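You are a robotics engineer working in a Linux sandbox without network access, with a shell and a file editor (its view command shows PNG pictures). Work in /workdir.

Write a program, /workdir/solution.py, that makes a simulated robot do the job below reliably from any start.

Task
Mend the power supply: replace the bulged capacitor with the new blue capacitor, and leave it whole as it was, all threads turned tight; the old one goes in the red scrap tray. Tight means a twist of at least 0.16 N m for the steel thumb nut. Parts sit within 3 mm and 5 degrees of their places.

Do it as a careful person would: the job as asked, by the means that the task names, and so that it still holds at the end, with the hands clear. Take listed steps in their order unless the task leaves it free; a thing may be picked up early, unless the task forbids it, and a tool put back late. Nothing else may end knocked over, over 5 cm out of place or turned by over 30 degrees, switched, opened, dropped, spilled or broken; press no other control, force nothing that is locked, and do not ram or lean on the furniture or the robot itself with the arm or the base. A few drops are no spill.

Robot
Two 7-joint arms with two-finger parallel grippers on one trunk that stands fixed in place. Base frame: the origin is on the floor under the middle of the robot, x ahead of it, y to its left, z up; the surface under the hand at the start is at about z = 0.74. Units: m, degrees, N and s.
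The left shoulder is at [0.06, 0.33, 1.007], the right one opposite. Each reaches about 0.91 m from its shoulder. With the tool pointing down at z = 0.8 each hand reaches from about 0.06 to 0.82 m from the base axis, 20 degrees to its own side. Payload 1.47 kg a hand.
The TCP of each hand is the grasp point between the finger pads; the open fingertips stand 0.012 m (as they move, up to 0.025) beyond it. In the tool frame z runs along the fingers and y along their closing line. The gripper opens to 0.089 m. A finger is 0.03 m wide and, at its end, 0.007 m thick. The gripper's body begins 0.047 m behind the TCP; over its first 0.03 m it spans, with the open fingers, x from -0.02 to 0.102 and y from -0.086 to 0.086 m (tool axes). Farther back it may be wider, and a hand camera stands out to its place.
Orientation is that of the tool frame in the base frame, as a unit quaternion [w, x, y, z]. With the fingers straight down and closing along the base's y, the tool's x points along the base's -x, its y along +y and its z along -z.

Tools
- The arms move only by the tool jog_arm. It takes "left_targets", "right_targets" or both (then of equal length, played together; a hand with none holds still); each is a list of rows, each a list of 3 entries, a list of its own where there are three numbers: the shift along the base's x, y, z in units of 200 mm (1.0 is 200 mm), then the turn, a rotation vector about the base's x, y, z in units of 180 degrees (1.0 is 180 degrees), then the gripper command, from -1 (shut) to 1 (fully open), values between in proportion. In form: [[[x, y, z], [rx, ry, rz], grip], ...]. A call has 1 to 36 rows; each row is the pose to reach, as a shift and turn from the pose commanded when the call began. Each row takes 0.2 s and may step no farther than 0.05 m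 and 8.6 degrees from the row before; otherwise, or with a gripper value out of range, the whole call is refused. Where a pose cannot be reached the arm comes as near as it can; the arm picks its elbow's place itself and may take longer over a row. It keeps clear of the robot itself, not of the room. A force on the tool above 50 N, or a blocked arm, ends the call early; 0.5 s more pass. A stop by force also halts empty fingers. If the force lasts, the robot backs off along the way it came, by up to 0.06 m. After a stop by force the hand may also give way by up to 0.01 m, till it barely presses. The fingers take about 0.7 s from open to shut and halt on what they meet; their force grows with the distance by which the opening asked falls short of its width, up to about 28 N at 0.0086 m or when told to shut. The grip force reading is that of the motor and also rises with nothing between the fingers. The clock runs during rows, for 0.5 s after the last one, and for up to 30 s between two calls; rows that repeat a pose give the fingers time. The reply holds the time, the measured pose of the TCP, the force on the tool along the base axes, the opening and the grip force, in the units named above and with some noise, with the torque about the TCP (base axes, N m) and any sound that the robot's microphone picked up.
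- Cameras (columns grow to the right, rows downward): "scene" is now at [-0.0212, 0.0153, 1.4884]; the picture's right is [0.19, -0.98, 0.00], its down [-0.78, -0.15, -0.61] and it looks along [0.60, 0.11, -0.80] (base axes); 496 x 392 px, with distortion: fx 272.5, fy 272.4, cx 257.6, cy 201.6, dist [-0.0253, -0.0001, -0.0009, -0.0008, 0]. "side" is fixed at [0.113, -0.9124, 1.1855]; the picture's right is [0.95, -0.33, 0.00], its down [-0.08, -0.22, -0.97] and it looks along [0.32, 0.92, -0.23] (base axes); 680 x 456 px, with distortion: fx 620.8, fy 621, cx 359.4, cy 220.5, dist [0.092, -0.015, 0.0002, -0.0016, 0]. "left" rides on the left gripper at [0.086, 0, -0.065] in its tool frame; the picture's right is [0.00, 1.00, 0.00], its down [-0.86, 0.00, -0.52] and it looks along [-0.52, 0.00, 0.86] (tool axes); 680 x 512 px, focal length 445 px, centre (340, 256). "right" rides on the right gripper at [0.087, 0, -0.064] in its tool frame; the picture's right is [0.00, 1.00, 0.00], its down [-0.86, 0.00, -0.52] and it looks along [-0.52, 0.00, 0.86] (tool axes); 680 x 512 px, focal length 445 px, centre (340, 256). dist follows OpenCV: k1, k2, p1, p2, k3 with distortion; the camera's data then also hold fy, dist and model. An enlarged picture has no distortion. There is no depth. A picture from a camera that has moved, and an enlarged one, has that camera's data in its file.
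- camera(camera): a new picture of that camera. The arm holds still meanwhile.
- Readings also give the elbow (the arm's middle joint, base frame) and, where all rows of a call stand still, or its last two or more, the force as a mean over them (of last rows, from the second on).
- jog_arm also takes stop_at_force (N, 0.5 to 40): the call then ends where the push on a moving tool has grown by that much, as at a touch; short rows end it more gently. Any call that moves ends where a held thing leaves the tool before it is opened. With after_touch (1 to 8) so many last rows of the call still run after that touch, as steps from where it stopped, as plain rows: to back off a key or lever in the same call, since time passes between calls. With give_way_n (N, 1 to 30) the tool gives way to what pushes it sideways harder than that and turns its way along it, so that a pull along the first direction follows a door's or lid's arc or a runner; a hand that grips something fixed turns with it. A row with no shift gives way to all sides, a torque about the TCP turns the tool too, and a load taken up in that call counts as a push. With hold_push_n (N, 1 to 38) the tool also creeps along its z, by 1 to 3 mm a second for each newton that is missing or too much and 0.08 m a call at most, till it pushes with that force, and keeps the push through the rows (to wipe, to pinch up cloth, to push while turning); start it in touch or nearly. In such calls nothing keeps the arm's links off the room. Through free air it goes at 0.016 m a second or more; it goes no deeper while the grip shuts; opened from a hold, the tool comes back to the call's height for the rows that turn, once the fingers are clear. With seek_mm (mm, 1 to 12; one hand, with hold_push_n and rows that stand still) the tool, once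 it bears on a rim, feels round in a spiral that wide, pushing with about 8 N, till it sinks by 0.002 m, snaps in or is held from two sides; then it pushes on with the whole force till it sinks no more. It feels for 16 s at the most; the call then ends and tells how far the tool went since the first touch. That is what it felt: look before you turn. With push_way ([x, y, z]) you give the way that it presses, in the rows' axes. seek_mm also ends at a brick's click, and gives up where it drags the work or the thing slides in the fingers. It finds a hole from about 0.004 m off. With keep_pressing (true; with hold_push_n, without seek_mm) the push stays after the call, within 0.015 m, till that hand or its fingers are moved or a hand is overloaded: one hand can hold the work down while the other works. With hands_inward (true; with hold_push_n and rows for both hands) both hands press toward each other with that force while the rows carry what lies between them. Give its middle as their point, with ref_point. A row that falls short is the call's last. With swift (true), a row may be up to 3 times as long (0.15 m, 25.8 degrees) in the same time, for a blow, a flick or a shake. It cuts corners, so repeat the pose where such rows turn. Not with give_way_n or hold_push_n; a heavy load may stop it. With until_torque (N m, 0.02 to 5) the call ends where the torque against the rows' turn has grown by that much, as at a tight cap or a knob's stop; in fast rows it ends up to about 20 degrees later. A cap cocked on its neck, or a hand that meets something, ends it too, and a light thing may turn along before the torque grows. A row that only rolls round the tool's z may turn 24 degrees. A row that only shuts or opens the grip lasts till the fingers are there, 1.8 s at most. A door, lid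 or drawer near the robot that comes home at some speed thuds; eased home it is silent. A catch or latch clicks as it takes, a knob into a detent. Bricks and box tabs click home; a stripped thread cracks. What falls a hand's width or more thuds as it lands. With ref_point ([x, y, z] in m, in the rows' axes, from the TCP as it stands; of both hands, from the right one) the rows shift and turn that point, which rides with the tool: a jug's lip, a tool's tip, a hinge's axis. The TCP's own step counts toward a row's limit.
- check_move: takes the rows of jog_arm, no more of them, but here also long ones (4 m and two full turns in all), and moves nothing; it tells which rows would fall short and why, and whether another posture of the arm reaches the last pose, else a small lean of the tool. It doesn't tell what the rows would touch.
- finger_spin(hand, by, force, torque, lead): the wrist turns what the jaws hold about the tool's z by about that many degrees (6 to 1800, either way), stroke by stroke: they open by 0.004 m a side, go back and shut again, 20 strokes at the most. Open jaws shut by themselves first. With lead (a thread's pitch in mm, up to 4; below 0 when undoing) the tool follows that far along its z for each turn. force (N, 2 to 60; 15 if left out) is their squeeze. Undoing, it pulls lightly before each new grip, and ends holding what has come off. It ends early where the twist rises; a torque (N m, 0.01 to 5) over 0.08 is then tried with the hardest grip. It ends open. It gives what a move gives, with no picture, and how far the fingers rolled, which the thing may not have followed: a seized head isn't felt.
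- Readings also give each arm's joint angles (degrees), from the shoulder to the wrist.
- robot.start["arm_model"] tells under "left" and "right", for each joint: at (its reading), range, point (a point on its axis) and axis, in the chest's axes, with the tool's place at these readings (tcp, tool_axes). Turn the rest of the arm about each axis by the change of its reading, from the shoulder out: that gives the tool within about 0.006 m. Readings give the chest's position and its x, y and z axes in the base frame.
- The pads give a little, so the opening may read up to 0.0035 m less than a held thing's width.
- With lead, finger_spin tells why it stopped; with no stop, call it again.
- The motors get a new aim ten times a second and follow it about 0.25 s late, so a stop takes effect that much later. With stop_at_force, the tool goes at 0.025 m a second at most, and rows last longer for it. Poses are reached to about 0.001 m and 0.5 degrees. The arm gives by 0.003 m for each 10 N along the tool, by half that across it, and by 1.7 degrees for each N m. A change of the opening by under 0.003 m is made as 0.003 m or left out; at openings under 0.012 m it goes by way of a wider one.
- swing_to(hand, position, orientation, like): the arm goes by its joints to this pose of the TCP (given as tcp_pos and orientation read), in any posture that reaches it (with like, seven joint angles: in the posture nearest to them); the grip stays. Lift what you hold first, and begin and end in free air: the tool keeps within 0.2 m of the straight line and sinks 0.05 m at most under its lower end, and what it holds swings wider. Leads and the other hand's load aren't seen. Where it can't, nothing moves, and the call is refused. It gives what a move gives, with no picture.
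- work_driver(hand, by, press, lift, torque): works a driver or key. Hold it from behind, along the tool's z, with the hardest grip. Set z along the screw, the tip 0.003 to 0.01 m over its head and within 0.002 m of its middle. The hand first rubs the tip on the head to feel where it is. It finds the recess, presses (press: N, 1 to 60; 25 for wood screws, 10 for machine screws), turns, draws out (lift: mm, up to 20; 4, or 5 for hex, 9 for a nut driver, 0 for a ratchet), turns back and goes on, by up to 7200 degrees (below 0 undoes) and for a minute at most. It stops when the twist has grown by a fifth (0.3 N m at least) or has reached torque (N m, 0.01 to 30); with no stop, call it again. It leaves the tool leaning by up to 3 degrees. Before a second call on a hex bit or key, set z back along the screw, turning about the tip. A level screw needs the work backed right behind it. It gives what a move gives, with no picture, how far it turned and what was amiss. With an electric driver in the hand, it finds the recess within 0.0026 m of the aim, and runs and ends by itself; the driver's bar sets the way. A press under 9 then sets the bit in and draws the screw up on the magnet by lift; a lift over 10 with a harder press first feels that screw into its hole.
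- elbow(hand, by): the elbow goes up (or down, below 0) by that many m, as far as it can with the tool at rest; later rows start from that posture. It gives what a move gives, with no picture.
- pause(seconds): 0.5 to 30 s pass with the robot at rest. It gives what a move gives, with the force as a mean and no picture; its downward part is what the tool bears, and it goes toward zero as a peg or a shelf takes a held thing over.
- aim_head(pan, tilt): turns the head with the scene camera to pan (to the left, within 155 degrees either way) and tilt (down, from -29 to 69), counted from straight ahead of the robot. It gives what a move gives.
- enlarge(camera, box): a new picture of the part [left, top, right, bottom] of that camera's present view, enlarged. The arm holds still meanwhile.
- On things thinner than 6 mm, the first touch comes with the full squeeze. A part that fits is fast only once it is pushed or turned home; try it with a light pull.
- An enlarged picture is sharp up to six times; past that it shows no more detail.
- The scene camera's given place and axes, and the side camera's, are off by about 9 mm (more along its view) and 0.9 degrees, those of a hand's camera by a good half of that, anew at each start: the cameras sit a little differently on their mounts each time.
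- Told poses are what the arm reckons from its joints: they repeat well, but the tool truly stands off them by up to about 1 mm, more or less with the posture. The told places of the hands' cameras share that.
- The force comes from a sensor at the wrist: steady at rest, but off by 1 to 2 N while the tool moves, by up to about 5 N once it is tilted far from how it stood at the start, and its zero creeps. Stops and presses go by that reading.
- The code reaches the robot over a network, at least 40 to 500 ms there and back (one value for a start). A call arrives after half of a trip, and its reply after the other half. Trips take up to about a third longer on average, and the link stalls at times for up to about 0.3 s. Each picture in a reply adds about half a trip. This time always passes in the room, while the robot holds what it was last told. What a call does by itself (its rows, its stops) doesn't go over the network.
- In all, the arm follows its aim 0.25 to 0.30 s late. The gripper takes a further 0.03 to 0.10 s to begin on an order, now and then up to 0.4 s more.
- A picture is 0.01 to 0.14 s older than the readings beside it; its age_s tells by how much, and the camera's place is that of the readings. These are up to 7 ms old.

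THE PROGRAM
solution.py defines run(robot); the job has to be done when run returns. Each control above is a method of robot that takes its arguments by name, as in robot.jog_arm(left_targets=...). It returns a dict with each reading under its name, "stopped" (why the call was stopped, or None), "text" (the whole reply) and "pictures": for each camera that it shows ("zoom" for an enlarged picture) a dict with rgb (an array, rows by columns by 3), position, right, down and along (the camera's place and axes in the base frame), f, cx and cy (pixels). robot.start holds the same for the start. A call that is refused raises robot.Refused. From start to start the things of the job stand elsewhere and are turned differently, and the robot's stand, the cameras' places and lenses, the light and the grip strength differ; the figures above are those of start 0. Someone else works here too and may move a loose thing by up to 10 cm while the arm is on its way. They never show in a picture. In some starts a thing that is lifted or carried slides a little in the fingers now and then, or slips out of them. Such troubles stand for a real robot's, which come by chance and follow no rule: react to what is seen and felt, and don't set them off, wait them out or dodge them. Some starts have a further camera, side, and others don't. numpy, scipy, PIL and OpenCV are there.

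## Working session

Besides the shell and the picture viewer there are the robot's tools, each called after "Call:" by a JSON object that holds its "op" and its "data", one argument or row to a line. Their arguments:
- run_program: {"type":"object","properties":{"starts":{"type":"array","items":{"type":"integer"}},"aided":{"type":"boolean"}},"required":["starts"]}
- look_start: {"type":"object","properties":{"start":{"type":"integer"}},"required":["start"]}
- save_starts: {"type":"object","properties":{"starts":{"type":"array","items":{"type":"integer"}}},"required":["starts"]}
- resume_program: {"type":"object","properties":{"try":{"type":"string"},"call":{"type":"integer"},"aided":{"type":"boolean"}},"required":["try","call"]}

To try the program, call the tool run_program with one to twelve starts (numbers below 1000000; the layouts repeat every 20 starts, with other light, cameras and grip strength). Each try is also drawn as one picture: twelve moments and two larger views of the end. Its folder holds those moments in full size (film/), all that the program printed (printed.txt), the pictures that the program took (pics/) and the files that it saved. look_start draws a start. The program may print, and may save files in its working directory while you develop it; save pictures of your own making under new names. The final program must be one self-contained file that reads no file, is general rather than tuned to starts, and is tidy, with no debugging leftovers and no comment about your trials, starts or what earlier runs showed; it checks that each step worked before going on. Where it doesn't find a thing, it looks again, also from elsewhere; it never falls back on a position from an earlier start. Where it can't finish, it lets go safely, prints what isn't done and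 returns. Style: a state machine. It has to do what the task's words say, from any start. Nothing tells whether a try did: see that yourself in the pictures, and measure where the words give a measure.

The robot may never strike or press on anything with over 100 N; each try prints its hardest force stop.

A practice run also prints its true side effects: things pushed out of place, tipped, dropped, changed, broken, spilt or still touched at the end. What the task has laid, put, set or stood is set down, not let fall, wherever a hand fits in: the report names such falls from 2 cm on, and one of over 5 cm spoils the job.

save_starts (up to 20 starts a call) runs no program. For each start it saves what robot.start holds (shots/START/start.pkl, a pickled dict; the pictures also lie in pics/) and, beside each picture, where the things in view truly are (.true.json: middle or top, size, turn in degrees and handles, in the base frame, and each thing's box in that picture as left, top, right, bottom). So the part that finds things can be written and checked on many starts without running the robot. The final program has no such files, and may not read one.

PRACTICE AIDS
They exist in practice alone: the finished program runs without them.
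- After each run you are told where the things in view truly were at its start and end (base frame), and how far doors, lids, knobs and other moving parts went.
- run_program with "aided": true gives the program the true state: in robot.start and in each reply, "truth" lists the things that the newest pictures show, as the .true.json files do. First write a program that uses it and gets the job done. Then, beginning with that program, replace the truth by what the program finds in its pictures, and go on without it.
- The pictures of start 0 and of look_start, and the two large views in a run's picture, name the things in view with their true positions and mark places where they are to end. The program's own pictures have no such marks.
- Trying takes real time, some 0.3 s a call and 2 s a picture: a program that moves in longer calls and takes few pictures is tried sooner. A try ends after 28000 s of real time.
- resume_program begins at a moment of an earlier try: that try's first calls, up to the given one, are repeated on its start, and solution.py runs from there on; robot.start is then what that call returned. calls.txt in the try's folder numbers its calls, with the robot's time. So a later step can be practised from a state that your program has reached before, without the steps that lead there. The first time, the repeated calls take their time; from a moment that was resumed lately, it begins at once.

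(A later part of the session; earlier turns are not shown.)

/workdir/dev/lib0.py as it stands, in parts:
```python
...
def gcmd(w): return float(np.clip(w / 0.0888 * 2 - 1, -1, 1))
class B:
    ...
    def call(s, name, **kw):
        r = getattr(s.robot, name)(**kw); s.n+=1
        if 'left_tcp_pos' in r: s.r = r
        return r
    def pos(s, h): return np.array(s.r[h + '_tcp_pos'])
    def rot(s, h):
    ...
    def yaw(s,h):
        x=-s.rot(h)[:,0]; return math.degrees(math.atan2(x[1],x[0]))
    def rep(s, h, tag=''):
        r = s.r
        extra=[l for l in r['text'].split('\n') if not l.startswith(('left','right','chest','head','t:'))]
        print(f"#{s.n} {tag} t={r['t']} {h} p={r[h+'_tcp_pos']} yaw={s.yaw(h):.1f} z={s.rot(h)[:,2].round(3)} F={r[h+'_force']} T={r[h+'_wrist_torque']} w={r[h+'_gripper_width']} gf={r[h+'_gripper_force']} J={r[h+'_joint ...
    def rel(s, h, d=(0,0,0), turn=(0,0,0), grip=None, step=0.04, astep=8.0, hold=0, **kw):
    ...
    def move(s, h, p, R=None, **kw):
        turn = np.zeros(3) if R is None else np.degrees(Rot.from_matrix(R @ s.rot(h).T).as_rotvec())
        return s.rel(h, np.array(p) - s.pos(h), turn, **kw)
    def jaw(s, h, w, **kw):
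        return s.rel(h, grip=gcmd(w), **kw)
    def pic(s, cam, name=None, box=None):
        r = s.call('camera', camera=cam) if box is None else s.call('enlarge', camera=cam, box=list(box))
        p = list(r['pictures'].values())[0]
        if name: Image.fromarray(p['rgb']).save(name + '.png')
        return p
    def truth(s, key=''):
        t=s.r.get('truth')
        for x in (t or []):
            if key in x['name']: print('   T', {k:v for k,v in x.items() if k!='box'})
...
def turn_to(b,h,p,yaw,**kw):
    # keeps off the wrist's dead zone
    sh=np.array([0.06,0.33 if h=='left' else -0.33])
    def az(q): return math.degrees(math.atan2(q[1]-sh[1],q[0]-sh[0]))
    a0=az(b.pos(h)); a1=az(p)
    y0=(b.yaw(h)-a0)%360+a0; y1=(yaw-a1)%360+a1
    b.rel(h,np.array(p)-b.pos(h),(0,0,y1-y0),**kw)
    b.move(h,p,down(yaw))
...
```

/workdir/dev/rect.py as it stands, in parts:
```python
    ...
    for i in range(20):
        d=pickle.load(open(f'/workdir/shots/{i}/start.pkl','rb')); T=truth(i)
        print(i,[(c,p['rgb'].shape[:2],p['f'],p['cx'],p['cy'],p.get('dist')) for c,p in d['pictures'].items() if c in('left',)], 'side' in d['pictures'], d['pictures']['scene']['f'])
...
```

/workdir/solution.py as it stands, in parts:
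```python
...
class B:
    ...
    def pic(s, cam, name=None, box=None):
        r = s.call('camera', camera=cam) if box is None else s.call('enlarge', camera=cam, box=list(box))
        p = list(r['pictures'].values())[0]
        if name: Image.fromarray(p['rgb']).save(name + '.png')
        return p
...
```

Call:
{"op": "resume_program", "data": {
  "try": "009_start0",
  "call": 285,
  "aided": true
}}

```text
start 0: the program ran to its end; ended at 822 s after 102 calls; force stops 1, the hardest at 50 N; side effects: ht nut0 is still touched; picture: runs/010_start0/film.png
truly, at the start (base frame, m): green capacitor cover middle [0.545, 0.165, 0.821], turned -90.0 degrees; blue capacitor middle [0.457, 0.005, 0.753], turned -39.0 degrees; steel thumb nut middle [0.545, 0.247, 0.858], turned -90.0 degrees; steel thumb nut middle [0.545, 0.083, 0.858], turned -90.0 degrees; red scrap tray top [0.424, 0.287, 0.744], turned -81.0 degrees; small plywood block middle [0.55, -0.04, 0.749], turned -90.0 degrees; red scrap tray middle [0.424, 0.287, 0.754], turned -81.0 degrees; power supply chassis middle [0.59, 0.165, 0.8], turned -90.0 degrees
truly, at the end (base frame, m): aluminium clamp bar middle [0.284, 0.236, 0.743], turned -91.0 degrees; red insulating strip middle [0.545, 0.166, 0.844], turned -90.0 degrees; green capacitor cover middle [0.545, 0.166, 0.82], turned -90.0 degrees; blue capacitor middle [0.545, 0.211, 0.811], turned -90.0 degrees; blue capacitor middle [0.545, 0.165, 0.815], turned -90.0 degrees; blue capacitor middle [0.545, 0.119, 0.811], turned -90.0 degrees; steel thumb nut middle [0.545, 0.247, 0.864], turned -144.0 degrees; steel thumb nut middle [0.33, 0.1, 0.747], turned -91.0 degrees; bulged capacitor middle [0.425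, 0.287, 0.771], turned -80.0 degrees; red scrap tray top [0.424, 0.287, 0.744], turned -81.0 degrees; power supply chassis middle [0.59, 0.165, 0.8], turned -90.0 degrees; red scrap tray middle [0.424, 0.287, 0.754], turned -81.0 degrees; small plywood block middle [0.55, -0.04, 0.749], turned -90.0 degrees; power supply leaflet middle [0.864, 0.125, 0.873], turned -94.0 degrees
lue [0.545, 0.165, 0.815] -90.0 1
   T blue [0.545, 0.165, 0.815] -90.0 1
   T bar [0.271, 0.14, 0.743] -90.0 0
#38 bar t=741.0 left p=[0.2666, 0.1408, 0.7703] yaw=89.8 z=[-0.023  0.003 -1.   ] F=[-3.8, 1.0, 15.0] T=[0.01, 0.25, 0.04] w=0.0 gf=18.1 J=[37.9, -9.1, 4.8, 166.5, 3.8, 23.8, -50.9] ['stops so far: 1, the hardest at 50 N', 'stopped in row 1 (left hand): the force on the tool passed its limit a']
   T bar [0.284, 0.236, 0.743] -91.0 0
#45 down 0.8636 t=752.2 left p=[0.5451, 0.1646, 0.8661] yaw=89.8 z=[-0.006  0.006 -1.   ] F=[0.0, -0.2, 0.3] T=[0.01, 0.02, -0.01] w=0.0 gf=15.7 J=[26.4, 15.3, -8.0, 115.1, 2.6, 50.2, -73.1] ['stops so far: 1, the hardest at 50 N', 'stopped in row 15 (left hand): the force on the tool changed by as muc']
   T bar [0.284, 0.236, 0.743] -91.0 0
   T strip [0.417, -0.092, 0.742] -90.0 0
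#57 strip t=764.8 left p=[0.4168, -0.0917, 0.7643] yaw=90.0 z=[-0.001  0.004 -1.   ] F=[-0.4, 0.6, 1.0] T=[-0.01, 0.02, 0.0] w=0.0467 gf=27.6 J=[46.7, 32.2, 3.4, 108.5, -3.0, 39.6, -38.2] ['stops so far: 1, the hardest at 50 N']
   T strip [0.547, 0.164, 0.874] -90.0 0
#64 down 0.8682 t=774.3 left p=[0.5467, 0.1645, 0.883] yaw=90.1 z=[ 0.001  0.001 -1.   ] F=[-1.0, 0.0, -0.3] T=[0.03, -0.02, 0.05] w=0.0467 gf=27.6 J=[23.5, 13.7, -4.9, 114.3, 1.3, 52.0, -72.0] ['stops so far: 1, the hardest at 50 N', 'stopped in row 9 (left hand): the force on the tool changed by as much']
   T strip [0.545, 0.166, 0.844] -90.0 1
   T cover [0.324, -0.081, 0.77] -91.0 0
#77 cover t=786.9 left p=[0.3235, -0.0818, 0.8011] yaw=89.2 z=[ 0.006 -0.    -1.   ] F=[-0.7, 0.8, 2.4] T=[-0.12, 0.12, -0.11] w=0.056 gf=28.1 J=[44.0, 18.5, 13.7, 123.9, -7.4, 38.1, -28.0] ['stops so far: 1, the hardest at 50 N']
   T cover [0.545, 0.166, 0.848] -90.0 0
#84 down 0.8516 t=797.0 left p=[0.5456, 0.1646, 0.8606] yaw=90.0 z=[ 0.001  0.007 -1.   ] F=[-0.1, 0.3, -2.1] T=[-0.04, -0.01, 0.0] w=0.056 gf=27.5 J=[23.6, 15.5, -4.9, 115.9, 1.2, 48.7, -71.9] ['stops so far: 1, the hardest at 50 N', 'stopped in row 11 (left hand): the force on the tool changed by as muc']
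   T cover [0.545, 0.166, 0.82] -90.0 0
   T nut [0.33, 0.18, 0.747] 87.0 0
#101 on stud t=821.6 left p=[0.5452, 0.2466, 0.8848] yaw=-50.1 z=[-0.005  0.004 -1.   ] F=[-0.1, 0.1, -0.7] T=[-0.04, 0.02, -0.02] w=0.024 gf=27.4 J=[1.9, 10.0, 8.2, 119.0, -2.0, 51.4, 141.1] ['stops so far: 1, the hardest at 50 N', 'stopped in row 8 (left hand): the force on the tool changed by as much']
   T nut [0.545, 0.247, 0.864] -144.0 0
```

```bash
cd /workdir/runs/010_start0; cat calls.txt | tail -1; head -16 printed.txt | sed 's/J=\[[^]]*\]//' | cut -c1-190
```

```text
387 821.7 s camera
#11 over t=713.0 right p=[0.5447, 0.1646, 0.8517] yaw=-90.2 z=[ 0.001 -0.004 -1.   ] F=[0.2, -0.4, 0.2] T=[0.07, 0.04, 0.01] w=0.0269 gf=28.6  []
   T blue [0.545, 0.165, 0.825] -90.0 1
#13 touch t=716.1 right p=[0.5447, 0.1653, 0.8443] yaw=-90.2 z=[-0.    -0.003 -1.   ] F=[-0.9, 0.0, 0.6] T=[0.08, 0.02, 0.0] w=0.0269 gf=27.9  ['stopped in row 10 (right hand): the force on 
#14 push t=716.9 right p=[0.5448, 0.1654, 0.8443] yaw=-90.2 z=[-0.001 -0.004 -1.   ] F=[-2.3, -1.4, 2.9] T=[0.01, 0.13, 0.0] w=0.0269 gf=28.3  []
#15 push t=717.8 right p=[0.5449, 0.1653, 0.8442] yaw=-90.2 z=[-0.001 -0.001 -1.   ] F=[-2.6, -0.6, 3.6] T=[0.05, 0.16, 0.0] w=0.0269 gf=27.3  []
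#16 push t=718.6 right p=[0.5447, 0.1654, 0.8435] yaw=-90.2 z=[-0.001 -0.004 -1.   ] F=[-2.9, -2.0, 5.1] T=[-0.03, 0.2, 0.0] w=0.0269 gf=27.9  []
#17 push t=719.5 right p=[0.5445, 0.1652, 0.8434] yaw=-90.2 z=[ 0.  0. -1.] F=[-2.2, -1.1, 6.0] T=[0.03, 0.19, 0.01] w=0.0269 gf=27.8  []
#18 push t=720.3 right p=[0.5447, 0.1654, 0.8432] yaw=-90.2 z=[-0.003 -0.003 -1.   ] F=[-3.7, -3.0, 8.0] T=[-0.08, 0.25, 0.0] w=0.0269 gf=27.6  []
#19 push t=721.1 right p=[0.5448, 0.1652, 0.8424] yaw=-90.1 z=[-0.001 -0.001 -1.   ] F=[-4.1, -2.0, 7.9] T=[-0.06, 0.24, 0.0] w=0.0269 gf=27.8  []
#20 push t=722.0 right p=[0.5448, 0.1653, 0.8421] yaw=-90.2 z=[-0.001 -0.004 -1.   ] F=[-4.4, -3.4, 9.2] T=[-0.14, 0.26, 0.01] w=0.0269 gf=28.1  []
#21 push t=722.8 right p=[0.5446, 0.1652, 0.8418] yaw=-90.2 z=[ 0.  0. -1.] F=[-3.5, -2.2, 9.6] T=[-0.07, 0.22, 0.0] w=0.0269 gf=28.2  []
#22 push t=723.7 right p=[0.5447, 0.1655, 0.8414] yaw=-90.2 z=[-0.001 -0.004 -1.   ] F=[-4.7, -4.0, 11.3] T=[-0.17, 0.31, 0.01] w=0.0269 gf=27.6  []
#23 push t=724.5 right p=[0.5448, 0.1652, 0.8415] yaw=-90.2 z=[ 0.  0. -1.] F=[-4.0, -3.2, 12.4] T=[-0.14, 0.32, 0.01] w=0.0269 gf=28.3  []
   T blue [0.545, 0.165, 0.815] -90.0 1
   T blue [0.545, 0.165, 0.815] -90.0 1
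   T bar [0.271, 0.14, 0.743] -90.0 0
```

```bash
cd /workdir/runs/010_start0; sed -n '312,328p' calls.txt | tr '\n' ';'; ls film; grep "#38" printed.txt | cut -c1-400; python3 - <<'EOF'
s=open('/workdir/dev/lib0.py').read()
s=s.replace("        if 'left_tcp_pos' in r: s.r = r\n","        if 'left_tcp_pos' in r: s.r = r\n        if r.get('stopped') and 'as was asked' not in r['stopped']: print('  !!',s.n,r['stopped'],r.get('left_tcp_pos'),r.get('left_force'),r.get('right_tcp_pos'))\n")
open('/workdir/dev/lib0.py','w').write(s)
EOF
cd /workdir; cat > dev/e8.py <<'EOF'
def run(robot):
    b=B(robot); h='left'; b.grip[h]=gcmd(0.04); b.rep(h)
    b.pic('scene'); b.truth('bar')
    b.jaw(h,0.04); c=[0.271,0.14]
    turn_to(b,h,[c[0],c[1],0.93],90); z=0.74+0.0248+0.0008; b.pic(h,'a');  b.truth('bar'); b.rep(h)
    b.move(h,[c[0],c[1],z+0.01]); b.rep(h); b.pic(h,'b'); b.truth('bar'); b.pic('side','c'); b.pic('scene','d')
EOF
cat dev/lib0.py dev/e8.py > solution.py
```

```text
312 728.5 s camera;313 732.0 s jog_arm;314 732.1 s camera;315 732.2 s camera;316 733.1 s jog_arm;317 735.2 s jog_arm;318 736.0 s jog_arm;319 737.5 s jog_arm;320 738.3 s jog_arm;321 739.2 s jog_arm;322 740.0 s jog_arm;323 741.0 s jog_arm;324 742.7 s jog_arm;325 745.5 s jog_arm;326 746.6 s jog_arm;327 747.4 s jog_arm;328 748.2 s jog_arm;00_638s.png
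01_673s.png
02_673s.png
03_709s.png
04_732s.png
05_732s.png
06_756s.png
07_756s.png
08_777s.png
09_818s.png
10_818s.png
11_822s.png
#38 bar t=741.0 left p=[0.2666, 0.1408, 0.7703] yaw=89.8 z=[-0.023  0.003 -1.   ] F=[-3.8, 1.0, 15.0] T=[0.01, 0.25, 0.04] w=0.0 gf=18.1 J=[37.9, -9.1, 4.8, 166.5, 3.8, 23.8, -50.9] ['stops so far: 1, the hardest at 50 N', 'stopped in row 1 (left hand): the force on the tool passed its limit a']
```

View /workdir/runs/010_start0/film.png

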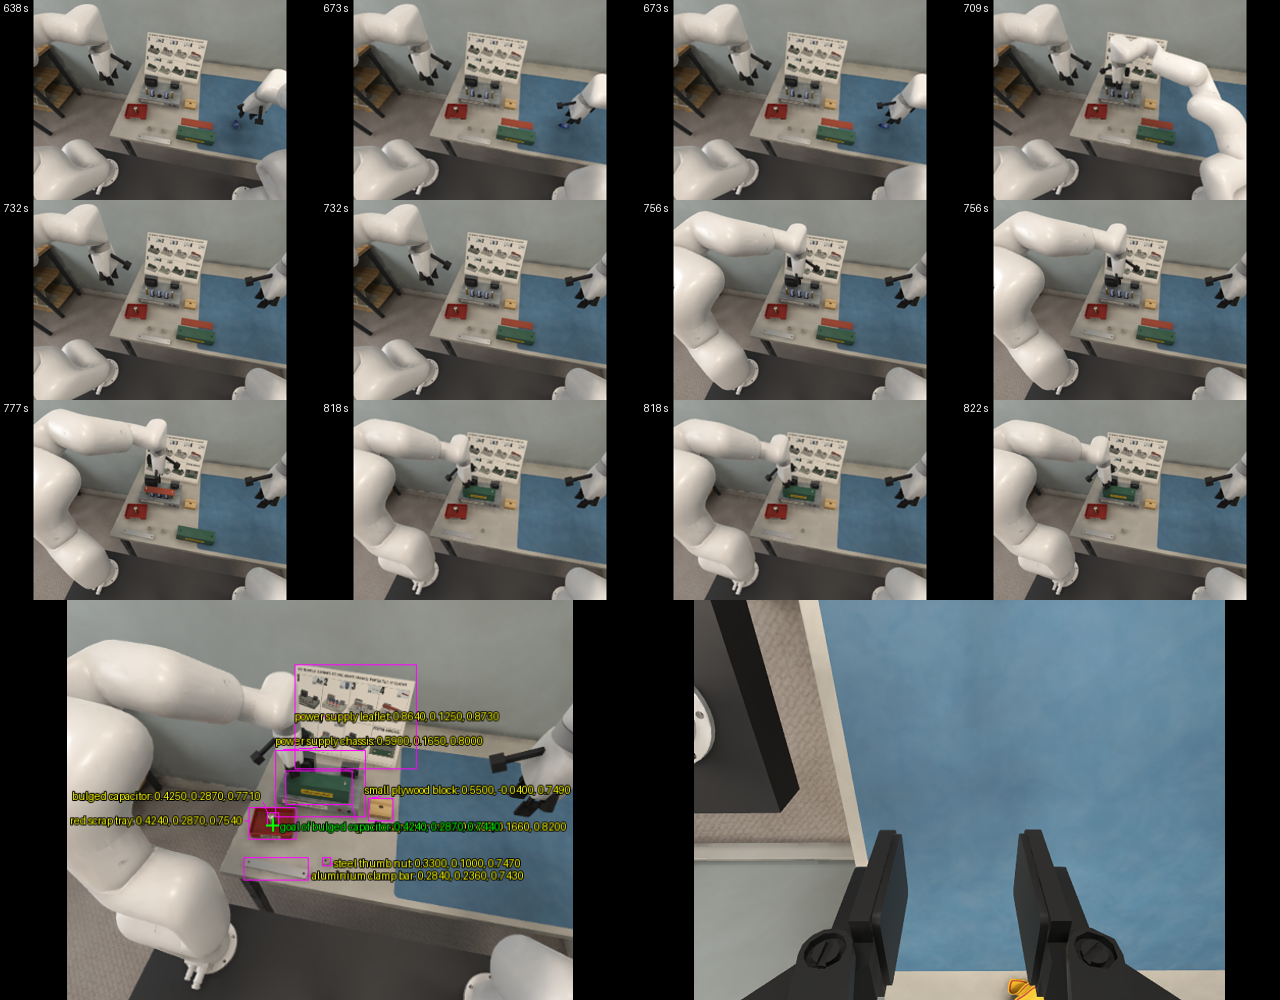

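```bash
cd /workdir
cat > dev/e8.py <<'EOF'
def tr(b,key,near=None):
    t=[x for x in b.r['truth'] if key in x['name'] and 'centre' in x]
    if near is not None: t.sort(key=lambda x:np.linalg.norm(np.array(x['centre'])-near))
    t=t[0]; print('   T',key,t['centre'],t['yaw'],t['tilt']); return np.array(t['centre']),t['yaw']
def run(robot):
    b=B(robot); h='right'; b.grip[h]=-1; s=np.array([0.545,0.165,0.838])
    for f in (8,14,18,22,26):
        r=b.rel(h,hold=9,hold_push_n=f); b.rep(h,'push%d'%f); b.pic(h); tr(b,'blue',s)
        if 'click' in r['text']: print(r['text'][-300:]); break
    b.rel(h,(0,0,0.002),hold=3); b.rep(h,'pull');  b.pic(h); tr(b,'blue',s)
    b.jaw(h,0.04); b.rel(h,(0,0,0.1)); b.pic(h,'i2'); tr(b,'blue',s)
EOF
cat dev/lib0.py dev/e8.py > solution.py
```

```text
(no output)
```

Call:
{"op": "resume_program", "data": {
  "try": "010_start0",
  "call": 298,
  "aided": true
}}

```text
start 0: the program ran to its end; ended at 736 s after 15 calls; force stops 0; side effects: none; picture: runs/011_start0/film.png
truly, at the start (base frame, m): green capacitor cover middle [0.545, 0.165, 0.821], turned -90.0 degrees; blue capacitor middle [0.457, 0.005, 0.753], turned -39.0 degrees; steel thumb nut middle [0.545, 0.247, 0.858], turned -90.0 degrees; steel thumb nut middle [0.545, 0.083, 0.858], turned -90.0 degrees; red scrap tray top [0.424, 0.287, 0.744], turned -81.0 degrees; small plywood block middle [0.55, -0.04, 0.749], turned -90.0 degrees; red scrap tray middle [0.424, 0.287, 0.754], turned -81.0 degrees; power supply chassis middle [0.59, 0.165, 0.8], turned -90.0 degrees
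truly, at the end (base frame, m): aluminium clamp bar middle [0.271, 0.14, 0.743], turned -90.0 degrees; red insulating strip middle [0.417, -0.092, 0.742], turned -90.0 degrees; green capacitor cover middle [0.324, -0.081, 0.77], turned -91.0 degrees; blue capacitor middle [0.545, 0.211, 0.811], turned -90.0 degrees; blue capacitor middle [0.545, 0.165, 0.81], turned -90.0 degrees; blue capacitor middle [0.545, 0.119, 0.811], turned -90.0 degrees; steel thumb nut middle [0.33, 0.18, 0.747], turned 87.0 degrees; steel thumb nut middle [0.33, 0.1, 0.747], turned -91.0 degrees; bulged capacitor middle [0.425, 0.287, 0.771], turned -80.0 degrees; red scrap tray top [0.424, 0.287, 0.744], turned -81.0 degrees; power supply chassis middle [0.59, 0.165, 0.8], turned -90.0 degrees; red scrap tray middle [0.424, 0.287, 0.754], turned -81.0 degrees; small plywood block middle [0.55, -0.04, 0.749], turned -90.0 degrees; power supply leaflet middle [0.864, 0.125, 0.873], turned -94.0 degrees
#1 push8 t=718.7 right p=[0.5449, 0.1652, 0.8431] yaw=-90.2 z=[-0.001 -0.001 -1.   ] F=[-3.8, -1.9, 7.5] T=[-0.04, 0.2, 0.01] w=0.0269 gf=28.1 J=[29.0, 59.3, 34.8, 54.0, -30.6, 74.3, -32.2] []
   T blue [0.545, 0.165, 0.817] -90.0 1
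#3 push14 t=721.5 right p=[0.5446, 0.1655, 0.8411] yaw=-90.2 z=[-0.001 -0.004 -1.   ] F=[-5.6, -5.3, 13.8] T=[-0.2, 0.34, 0.01] w=0.0269 gf=28.1 J=[29.2, 59.7, 34.6, 53.7, -30.7, 74.4, -32.2] []
   T blue [0.545, 0.166, 0.815] -90.0 1
#5 push18 t=724.3 right p=[0.5448, 0.1652, 0.837] yaw=-90.2 z=[-0.003  0.    -1.   ] F=[-7.0, -7.5, 18.1] T=[-0.16, 0.34, 0.02] w=0.0269 gf=28.3 J=[28.8, 59.6, 34.6, 54.7, -30.7, 73.3, -32.0] ['heard: snap']
   T blue [0.545, 0.165, 0.81] -90.0 1
#7 push22 t=727.2 right p=[0.5448, 0.1653, 0.8369] yaw=-90.2 z=[ 0.  0. -1.] F=[-7.9, -8.9, 21.1] T=[-0.18, 0.41, 0.01] w=0.0269 gf=27.9 J=[28.8, 59.6, 34.6, 54.7, -30.7, 73.3, -32.0] []
   T blue [0.545, 0.165, 0.81] -90.0 1
#9 push26 t=730.0 right p=[0.5449, 0.1652, 0.8369] yaw=-90.2 z=[ 0.     0.003 -1.   ] F=[-9.5, -10.6, 24.9] T=[-0.19, 0.43, 0.02] w=0.0269 gf=27.8 J=[28.7, 59.5, 34.6, 54.9, -30.6, 73.1, -32.0] []
   T blue [0.545, 0.165, 0.81] -90.0 1
#11 pull t=731.6 right p=[0.5449, 0.1653, 0.8369] yaw=-90.2 z=[ 0.     0.003 -1.   ] F=[-9.0, -10.2, 23.7] T=[-0.18, 0.44, 0.01] w=0.0269 gf=27.5 J=[28.8, 59.5, 34.6, 54.9, -30.6, 73.1, -32.0] []
   T blue [0.545, 0.165, 0.81] -90.0 1
   T blue [0.545, 0.165, 0.81] -90.0 1
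```

```bash
cd /workdir; python3 - <<'EOF'
s=open('dev/e8.py').read()
s=s[:s.index('def run')]+'''
def run(robot):
    b=B(robot); h='left'; b.grip[h]=-1; s=np.array([0.545,0.247,0.86])
    def short(tag):
        r=b.r; ex=[l[:90] for l in r['text'].split('\\n') if not l.startswith(('left','right','chest','head','t:','stops so'))]
        print(tag,r['t'],r[h+'_tcp_pos'],round(b.yaw(h)),r[h+'_force'],r[h+'_wrist_torque'],r[h+'_gripper_width'],r[h+'_joint angles'][6],ex)
    for i in range(12):
        kw=dict(hold_push_n=3) if i<1 else {}
        r=b.rel(h,(0,0,0 if i<1 else -0.00075),(0,0,-270),astep=20,until_torque=0.1,**kw); short('turn'); b.pic(h); tr(b,'nut',s)
        if r['stopped']: break
        b.jaw(h,0.034); b.rel(h,(0,0,0),(0,0,270),astep=23); b.jaw(h,0)
    for i in range(10):
        r=b.rel(h,(0,0,0),(0,0,-3),astep=1,hold=2); short('more')
        if abs(r[h+'_wrist_torque'][2])>0.3: break
    b.pic(h); tr(b,'nut',s); b.jaw(h,0.034); b.jaw(h,0); short('regrip')
    for i in range(8):
        r=b.rel(h,(0,0,0),(0,0,1),astep=1,hold=2); short('back')
'''
open('dev/e9.py','w').write(s)
EOF
cat dev/lib0.py dev/e9.py > solution.py
```

```text
(no output)
```

Call:
{"op": "resume_program", "data": {
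  "try": "010_start0",
  "call": 387,
  "aided": true
}}

```text
start 0: the program ran to its end; ended at 929 s after 63 calls; force stops 1, the hardest at 50 N; side effects: ht nut0 is still touched; picture: runs/012_start0/film.png
truly, at the start (base frame, m): green capacitor cover middle [0.545, 0.165, 0.821], turned -90.0 degrees; blue capacitor middle [0.457, 0.005, 0.753], turned -39.0 degrees; steel thumb nut middle [0.545, 0.247, 0.858], turned -90.0 degrees; steel thumb nut middle [0.545, 0.083, 0.858], turned -90.0 degrees; red scrap tray top [0.424, 0.287, 0.744], turned -81.0 degrees; small plywood block middle [0.55, -0.04, 0.749], turned -90.0 degrees; red scrap tray middle [0.424, 0.287, 0.754], turned -81.0 degrees; power supply chassis middle [0.59, 0.165, 0.8], turned -90.0 degrees
truly, at the end (base frame, m): aluminium clamp bar middle [0.284, 0.236, 0.743], turned -91.0 degrees; red insulating strip middle [0.545, 0.166, 0.844], turned -90.0 degrees; green capacitor cover middle [0.545, 0.166, 0.82], turned -90.0 degrees; blue capacitor middle [0.545, 0.211, 0.811], turned -90.0 degrees; blue capacitor middle [0.545, 0.165, 0.815], turned -90.0 degrees; blue capacitor middle [0.545, 0.119, 0.811], turned -90.0 degrees; steel thumb nut middle [0.545, 0.247, 0.857], turned -51.0 degrees; steel thumb nut middle [0.33, 0.1, 0.747], turned -91.0 degrees; bulged capacitor middle [0.425, 0.287, 0.771], turned -80.0 degrees; red scrap tray top [0.424, 0.287, 0.744], turned -81.0 degrees; power supply chassis middle [0.59, 0.165, 0.8], turned -90.0 degrees; red scrap tray middle [0.424, 0.287, 0.754], turned -81.0 degrees; small plywood block middle [0.55, -0.04, 0.749], turned -90.0 degrees; power supply leaflet middle [0.864, 0.125, 0.873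], turned -94.0 degrees
 36.0 0
turn 879.4 [0.5455, 0.2475, 0.8781] 40 [-1.7, 2.0, 0.0] [-0.03, -0.04, -0.03] 0.024 -125.3 []
   T nut [0.545, 0.247, 0.859] 125.0 0
turn 888.6 [0.5455, 0.2477, 0.8776] 40 [-1.2, 2.4, -0.3] [-0.05, -0.06, -0.04] 0.024 -124.9 []
   T nut [0.545, 0.247, 0.858] -145.0 0
  !! 41 stopped in row 14 (left hand): the torque grew by the amount asked; the commanded pose is now the measured one [0.5452, 0.2477, 0.876] [-0.1, 1.0, -0.5] [0.4, -0.3002, 1.0497]
turn 897.5 [0.5452, 0.2477, 0.876] 60 [-0.1, 1.0, -0.5] [0.01, 0.04, -0.1] 0.0232 -105.5 ['stopped in row 14 (left hand): the torque grew by the amount asked; the commanded pose is ']
   T nut [0.545, 0.247, 0.857] -45.0 0
more 899.3 [0.5453, 0.2478, 0.876] 57 [-0.2, 0.5, -0.6] [-0.04, -0.1, 0.23] 0.0232 -108.2 []
more 901.0 [0.5454, 0.2478, 0.876] 54 [-0.9, 2.3, -0.8] [-0.01, -0.02, 0.24] 0.0232 -111.0 []
more 903.4 [0.5454, 0.2477, 0.8759] 51 [0.2, -0.4, -0.5] [0.09, 0.08, 0.04] 0.0237 -114.0 []
more 905.0 [0.5454, 0.2477, 0.8759] 49 [2.5, 0.2, -0.5] [0.06, -0.15, 0.23] 0.0237 -116.4 []
more 906.7 [0.5453, 0.2475, 0.8758] 45 [3.8, 0.0, -0.9] [0.02, -0.1, 0.16] 0.0237 -119.6 []
more 909.1 [0.5453, 0.2474, 0.8757] 42 [1.0, -0.3, -3.0] [-0.03, -0.13, 0.09] 0.024 -122.8 []
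more 910.7 [0.5453, 0.2475, 0.8757] 39 [2.7, -0.1, -4.7] [-0.07, -0.11, 0.17] 0.024 -125.8 []
more 912.4 [0.5453, 0.2474, 0.8757] 36 [0.6, -0.2, -3.8] [-0.18, -0.08, 0.16] 0.024 -128.9 []
more 914.0 [0.5453, 0.2474, 0.8757] 33 [2.2, -0.2, -4.8] [0.05, -0.12, 0.1] 0.024 -131.9 []
more 915.7 [0.5453, 0.2473, 0.8757] 30 [-0.3, -0.1, -3.5] [-0.01, -0.07, 0.12] 0.0237 -134.9 []
   T nut [0.545, 0.247, 0.857] -53.0 0
regrip 919.1 [0.545, 0.2472, 0.8763] 30 [0.5, -0.7, 0.0] [-0.07, 0.06, -0.03] 0.0237 -135.0 []
back 920.4 [0.545, 0.2472, 0.8763] 30 [0.3, 0.1, -0.6] [-0.07, -0.01, -0.16] 0.0237 -134.4 []
back 921.6 [0.545, 0.2472, 0.8762] 31 [-0.1, 0.5, -0.4] [-0.07, -0.01, -0.2] 0.0237 -133.4 []
back 922.9 [0.545, 0.2472, 0.8761] 32 [-0.2, 0.3, -0.6] [-0.08, -0.02, -0.15] 0.0237 -132.4 []
back 924.1 [0.545, 0.2472, 0.876] 33 [0.0, 0.3, -0.8] [-0.01, 0.01, -0.21] 0.024 -131.4 []
back 925.4 [0.545, 0.2472, 0.8759] 35 [-0.1, 0.1, -0.9] [-0.04, -0.02, -0.13] 0.024 -130.3 []
back 926.6 [0.545, 0.2472, 0.8759] 35 [-1.1, 0.2, -0.1] [0.03, -0.04, -0.16] 0.024 -129.5 []
back 927.9 [0.545, 0.2472, 0.8758] 36 [0.2, 0.1, -0.5] [-0.06, -0.09, -0.15] 0.024 -128.4 []
back 929.1 [0.545, 0.2472, 0.8757] 37 [-0.6, 0.6, -0.4] [-0.01, -0.09, -0.15] 0.024 -127.4 []
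```

```bash
cd /workdir; head -24 runs/012_start0/printed.txt | cut -c1-220
```

```text
turn 825.2 [0.545, 0.2473, 0.8839] 40 [-1.4, 0.0, 2.0] [-0.03, -0.02, 0.01] 0.024 -125.6 []
   T nut [0.545, 0.247, 0.863] -54.0 0
turn 834.4 [0.5452, 0.2471, 0.8824] 40 [-0.7, -0.4, -0.3] [-0.09, -0.05, -0.01] 0.024 -125.3 []
   T nut [0.545, 0.247, 0.863] 36.0 0
turn 843.1 [0.545, 0.247, 0.8817] 40 [-0.3, -0.5, -0.5] [-0.04, -0.01, -0.01] 0.024 -125.2 []
   T nut [0.545, 0.247, 0.862] 126.0 0
turn 851.8 [0.5449, 0.2469, 0.8807] 40 [-0.8, -0.5, -0.3] [-0.02, -0.06, -0.01] 0.024 -125.3 []
   T nut [0.545, 0.247, 0.861] -144.0 0
turn 861.5 [0.545, 0.2471, 0.8799] 40 [-0.7, 0.0, -0.1] [-0.04, -0.03, -0.03] 0.024 -125.3 []
   T nut [0.545, 0.247, 0.86] -54.0 0
turn 870.3 [0.5453, 0.2474, 0.879] 40 [-0.8, 0.6, -0.6] [-0.02, -0.05, -0.03] 0.024 -125.2 []
   T nut [0.545, 0.247, 0.86] 36.0 0
turn 879.4 [0.5455, 0.2475, 0.8781] 40 [-1.7, 2.0, 0.0] [-0.03, -0.04, -0.03] 0.024 -125.3 []
   T nut [0.545, 0.247, 0.859] 125.0 0
turn 888.6 [0.5455, 0.2477, 0.8776] 40 [-1.2, 2.4, -0.3] [-0.05, -0.06, -0.04] 0.024 -124.9 []
   T nut [0.545, 0.247, 0.858] -145.0 0
  !! 41 stopped in row 14 (left hand): the torque grew by the amount asked; the commanded pose is now the measured one [0.5452, 0.2477, 0.876] [-0.1, 1.0, -0.5] [0.4, -0.3002, 1.0497]
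turn 897.5 [0.5452, 0.2477, 0.876] 60 [-0.1, 1.0, -0.5] [0.01, 0.04, -0.1] 0.0232 -105.5 ['stopped in row 14 (left hand): the torque grew by the amount asked; the commanded pose is ']
   T nut [0.545, 0.247, 0.857] -45.0 0
more 899.3 [0.5453, 0.2478, 0.876] 57 [-0.2, 0.5, -0.6] [-0.04, -0.1, 0.23] 0.0232 -108.2 []
more 901.0 [0.5454, 0.2478, 0.876] 54 [-0.9, 2.3, -0.8] [-0.01, -0.02, 0.24] 0.0232 -111.0 []
more 903.4 [0.5454, 0.2477, 0.8759] 51 [0.2, -0.4, -0.5] [0.09, 0.08, 0.04] 0.0237 -114.0 []
more 905.0 [0.5454, 0.2477, 0.8759] 49 [2.5, 0.2, -0.5] [0.06, -0.15, 0.23] 0.0237 -116.4 []
more 906.7 [0.5453, 0.2475, 0.8758] 45 [3.8, 0.0, -0.9] [0.02, -0.1, 0.16] 0.0237 -119.6 []
```

```bash
cd /workdir; df -h . | tail -1
mkdir -p src; cat > src/10_head.py <<'EOF'
"""Replace the bulged capacitor of the power supply and close the supply up again.

Lengths are in m, angles in degrees, places in the robot's base frame. The sizes below describe the parts
and the gripper; where things stand is always taken from the cameras.
"""
import itertools
import math
from dataclasses import dataclass, replace

import cv2
import numpy as np
from scipy import ndimage
from scipy.optimize import least_squares
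from scipy.spatial.transform import Rotation

BENCH_Z = 0.74
DECK_Z = BENCH_Z + 0.051
STUD_SPAN = 0.164
STUD_TIP_Z = BENCH_Z + 0.120
SOCKET_PITCH = 0.046
CAP_RADIUS, CAP_LENGTH, CAP_DISC_RADIUS = 0.0135, 0.054, 0.0103
PLUG_RADIUS, PLUG_LENGTH = 0.0065, 0.010
CAP_TOP_Z = BENCH_Z + 0.098
NUT_RADIUS, NUT_HEIGHT, NUT_BORE_RADIUS, THREAD_PITCH = 0.012, 0.014, 0.003, 0.001
HOLE_RADIUS = 0.004
TIGHT = 0.16

JAW_OPEN = 0.0888
UP = np.array([0.0, 0.0, 1.0])


class Trouble(Exception):
    """A step did not work; the state machine decides what follows."""


# ---------------------------------------------------------------- geometry

def heading(angle):
    return np.array([math.cos(math.radians(angle)), math.sin(math.radians(angle)), 0.0])


def bearing(vector):
    return math.degrees(math.atan2(vector[1], vector[0]))


def wrap(angle, period=360.0):
    return (angle + period / 2) % period - period / 2


def turn(vector):
    """Rotation matrix of a rotation vector given in degrees."""
    return Rotation.from_rotvec(np.asarray(vector, float), degrees=True).as_matrix()


def at_height(point, z):
    return np.array([point[0], point[1], z])


def flat_distance(a, b):
    return math.hypot(a[0] - b[0], a[1] - b[1])


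def tool_axes(yaw, pitch=0.0, roll=0.0):
    """Fingers down with the camera behind them as seen along yaw; pitch lifts the camera, roll lifts the +y finger."""
    return turn(UP * yaw) @ turn([roll, 0, 0]) @ turn([0, pitch, 0]) @ np.diag([-1.0, 1.0, -1.0])


def split_axes(axes):
    """Split a tool orientation into a yaw and the lean (a level rotation vector) that follows it."""
    normal = np.cross(-UP, axes[:, 2])
    lean = normal / max(np.linalg.norm(normal), 1e-9) * math.degrees(math.acos(np.clip(-axes[2, 2], -1, 1)))
    return bearing(-(turn(-lean) @ axes)[:, 0]), lean


def tip_length(width):
    """How far the fingertips stand beyond the TCP at this opening."""
    return math.sqrt(0.055 ** 2 - (width / 2 - 0.009) ** 2) - 0.0299

EOF
cat > src/20_arm.py <<'EOF'

# ---------------------------------------------------------------- the robot

class Link:
    """Passes calls to the robot and keeps its latest readings."""

    def __init__(self, robot):
        self.robot = robot
        self.readings = robot.start

    def call(self, name, **arguments):
        try:
            reply = getattr(self.robot, name)(**arguments)
        except self.robot.Refused as refusal:
            raise Trouble(f"{name} was refused: {refusal}") from refusal
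        if "left_tcp_pos" in reply:
            self.readings = reply
        return reply


class Arm:
    UPPER, FORE, WRIST_OFFSET, WRIST_TO_TCP = 0.2977, 0.3512, 0.076, 0.247

    def __init__(self, link, side):
        self.link, self.side = link, side
        self.sign = 1 if side == "left" else -1
        start = link.robot.start
        self.shoulder = np.array(start["chest position"]) + start["arm_model"][side]["point"][0]
        self.opening = JAW_OPEN
        self.mount = np.zeros(6)

    def reading(self, name):
        return np.array(self.link.readings[f"{self.side}_{name}"], float)

    @property
    def pos(self):
        return self.reading("tcp_pos")

    @property
    def axes(self):
        return Rotation.from_quat(np.roll(self.reading("orientation"), -1)).as_matrix()

    @property
    def force(self):
        return self.reading("force")

    @property
    def width(self):
        return float(self.reading("gripper_width"))

    def wrist_angle(self, pos, axes):
        """About how far the last joint stands from its middle in this pose (counter-clockwise from above)."""
        yaw, _ = split_axes(axes)
        return wrap(yaw - bearing(pos - self.WRIST_TO_TCP * axes[:, 2] - self.shoulder) - 180)

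    def spare_reach(self, pos, axes):
        """How much farther the arm could stretch, or fold, in this pose."""
        inward = self.shoulder - (pos - self.WRIST_TO_TCP * axes[:, 2])
        across = at_height(inward, 0.0)
        across -= axes[:, 2] * (across @ axes[:, 2])
        span = np.linalg.norm(inward - self.WRIST_OFFSET * across / np.linalg.norm(across))
        return min(self.UPPER + self.FORE - span, flat_distance(pos, self.shoulder) - 0.2)

    def play(self, steps, **options):
        """Run rows, each (shift, rotation vector, opening) from the present aim. Returns the reply."""
        rows = [[(np.asarray(shift) / 0.2).tolist(), (np.asarray(rotation) / 180).tolist(),
                 float(np.clip(2 * opening / JAW_OPEN - 1, -1, 1))] for shift, rotation, opening in steps]
        self.opening = steps[-1][2]
        return self.link.call("jog_arm", **{f"{self.side}_targets": rows}, **options)

    def follow(self, path, **options):
        """Run through poses (pos, axes); the first one stands for the present aim."""
        for first in range(0, len(path) - 1, 36):
            origin, origin_axes = path[first]
            steps, last = [], np.zeros(3)
            for pos, axes in path[first + 1:first + 37]:
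                rotation = Rotation.from_matrix(axes @ origin_axes.T).as_rotvec(degrees=True)
                if np.linalg.norm(rotation - last) > 180:
                    rotation *= 1 - 360 / np.linalg.norm(rotation)
                steps.append((pos - origin, rotation, self.opening))
                last = rotation
            reply = self.play(steps, **options)
            if reply["stopped"]:
                break
        return reply

    def go(self, pos, axes=None, opening=None, step=0.04, **options):
        """Move through free air to a pose, turning the way that keeps the last joint in its range."""
        start, start_axes = self.pos, self.axes
        axes = start_axes if axes is None else axes
        if opening is not None:
            self.opening = opening
        (yaw0, lean0), (yaw1, lean1) = split_axes(start_axes), split_axes(axes)
        joint = self.sign * self.reading("joint angles")[6]
        swing = wrap(bearing(pos - self.shoulder) - bearing(start - self.shoulder))
        wanted = self.wrist_angle(pos, axes) - joint + swing
        spin = wanted + wrap(yaw1 - yaw0 - wanted)
        fast = self.opening > 0 and abs(spin) > 40 and not options
        count = math.ceil(max(np.linalg.norm(pos - start) / step, 1e-6,
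                              math.hypot(spin, 1.3 * np.linalg.norm(lean1 - lean0)) / (18 if fast else 8)))
        path = [(start + (pos - start) * t, turn(lean0 + (lean1 - lean0) * t) @ tool_axes(yaw0 + spin * t))
                for t in np.linspace(0, 1, count + 1)]
        return self.follow(path, **({"swift": True} if fast else options))

    def shift(self, vector, step=0.04, **options):
        """Move the aim along a straight line."""
        vector = np.asarray(vector, float)
        count = min(36, max(1, math.ceil(np.linalg.norm(vector) / step)))
        return self.play([(vector * (i + 1) / count, np.zeros(3), self.opening) for i in range(count)], **options)

    def settle(self, pos, axes, within=0.0003):
        """Reach a pose in free air as exactly as the arm can."""
        for _ in range(3):
            self.go(pos, axes, step=0.02)
            slant = Rotation.from_matrix(axes @ self.axes.T).as_rotvec(degrees=True)
            if np.linalg.norm(self.pos - pos) < within and abs(slant[2]) < 0.2:
                break

    def jaws(self, opening):
        return self.play([(np.zeros(3), np.zeros(3), opening)])

    def look(self):
        return Picture(self.link.call("camera", camera=self.side)["pictures"][self.side], self.mount)

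EOF
cat > src/30_picture.py <<'EOF'

# ---------------------------------------------------------------- pictures

class Picture:
    """A picture and its camera; mount is the measured error of the told camera pose, in the camera's axes."""

    def __init__(self, data, mount=np.zeros(6)):
        self.data = data
        self.rgb = data["rgb"].astype(np.float32)
        self.remount(mount)

    def remount(self, mount):
        told = np.array([self.data["right"], self.data["down"], self.data["along"]], float).T
        self.position = np.array(self.data["position"], float) + told @ mount[:3]
        self.axes = told @ turn(mount[3:])

    def project(self, points):
        """Pixels (column, row) of points given as an array [..., 3]."""
        local = (np.asarray(points) - self.position) @ self.axes
        depth = np.maximum(local[..., 2], 1e-4)
        x, y = local[..., 0] / depth, local[..., 1] / depth
        if "dist" in self.data:
            k1, k2, p1, p2, k3 = self.data["dist"]
            r = np.minimum(x * x + y * y, 3.0)
            gain = 1 + k1 * r + k2 * r ** 2 + k3 * r ** 3
            x, y = (x * gain + 2 * p1 * x * y + p2 * (r + 2 * x * x),
                    y * gain + p1 * (r + 2 * y * y) + 2 * p2 * x * y)
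        return np.stack([self.data["cx"] + self.data["f"] * x,
                         self.data["cy"] + self.data.get("fy", self.data["f"]) * y], axis=-1)

EOF
cat > dev/debug.py <<'EOF'

# ================= dev only
import pickle, os
from PIL import Image
np.set_printoptions(precision=4, suppress=True, linewidth=170)
_REC=[]; _N=[0]; _TRUTH={}
_call0=Link.call
def _call(self,name,**kw):
    r=_call0(self,name,**kw); _N[0]+=1
    rec={k:v for k,v in r.items() if k!='pictures'}
    rec['pictures']={}
    for c,p in r.get('pictures',{}).items():
        q=dict(p); q['rgb']=cv2.imencode('.png',p['rgb'])[1].tobytes() if False else None; rec['pictures'][c]=q
    _REC.append((name,kw,rec))
    if not os.environ.get('REPLAY'):
        with open('rec.pkl','ab') as f: pickle.dump((name,kw,rec),f)
    if r.get('stopped') and 'as was asked' not in r['stopped'] and 'torque grew' not in r['stopped']: print('   !!',_N[0],r['stopped'][:150])
    hs=[l for l in r['text'].split('\n') if l.startswith('heard')]
    if hs: print('   ..',_N[0],hs)
    return r
Link.call=_call
def rep(a,tag=''):
    r=a.link.readings; h=a.side; y,l=split_axes(a.axes)
    print(f"#{_N[0]} {tag} t={r['t']} {h[0]} p={r[h+'_tcp_pos']} yaw={y:.1f} lean={l[:2].round(1)} F={r[h+'_force']} T={r[h+'_wrist_torque']} w={r[h+'_gripper_width']} gf={r[h+'_gripper_force']} J={np.round(r[h+'_joint angles']).astype(int).tolist()}")
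def truth(link,key,near=None):
    t=[x for x in (link.readings.get('truth') or []) if key in x['name'] and 'centre' in x]
    if near is not None: t.sort(key=lambda x:np.linalg.norm(np.array(x['centre'])-near))
    return t[0] if t else None
EOF
cat > dev/c1.py <<'EOF'
def run(robot):
    pickle.dump({k:v for k,v in robot.start.items() if k!='pictures'},open('start.pkl','wb'))
    L=Link(robot); arms=[Arm(L,'left'),Arm(L,'right')]
    cov=truth(L,'cover'); C=np.array(cov['centre']); e=heading(cov['yaw']); cap=truth(L,'blue'); tray=truth(L,'tray')
    def rest(a):
        p=np.array([0.33,a.sign*0.44,1.08]); a.go(p,tool_axes(bearing(p-a.shoulder)+180))
    for a in arms: rest(a); rep(a,'rest')
    L.call('camera',camera='scene')
    for a in arms:
        N=min([C+e*0.082,C-e*0.082],key=lambda n:flat_distance(n,a.shoulder)); az=bearing(N-a.shoulder)
        for z,w in ((0.95,0),(0.95,120),(0.905,120),(0.905,0),(0.905,-120),(0.95,-120)):
            a.go(at_height(N,z),tool_axes(az+180+w)); a.look()
        rep(a,'cal')
        yaw=bearing(C-N)
        a.go(at_height(N+(C-N)*0.5,0.97),tool_axes(yaw)); a.look(); rep(a,'over')
        for t in (cap,tray):
            c=np.array(t['centre']); d=flat_distance(c,a.shoulder)
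            if d<0.69:
                a.go(at_height(c,0.93),tool_axes(bearing(c-a.shoulder)+180+a.sign*-90)); a.look()
        a.jaws(0); rep(a,'shut'); a.jaws(JAW_OPEN)
        rest(a)
EOF
cat src/10_head.py src/20_arm.py src/30_picture.py dev/debug.py dev/c1.py > solution.py
```

```text
/dev/vda        252G  1.6G   80G   2% /
```

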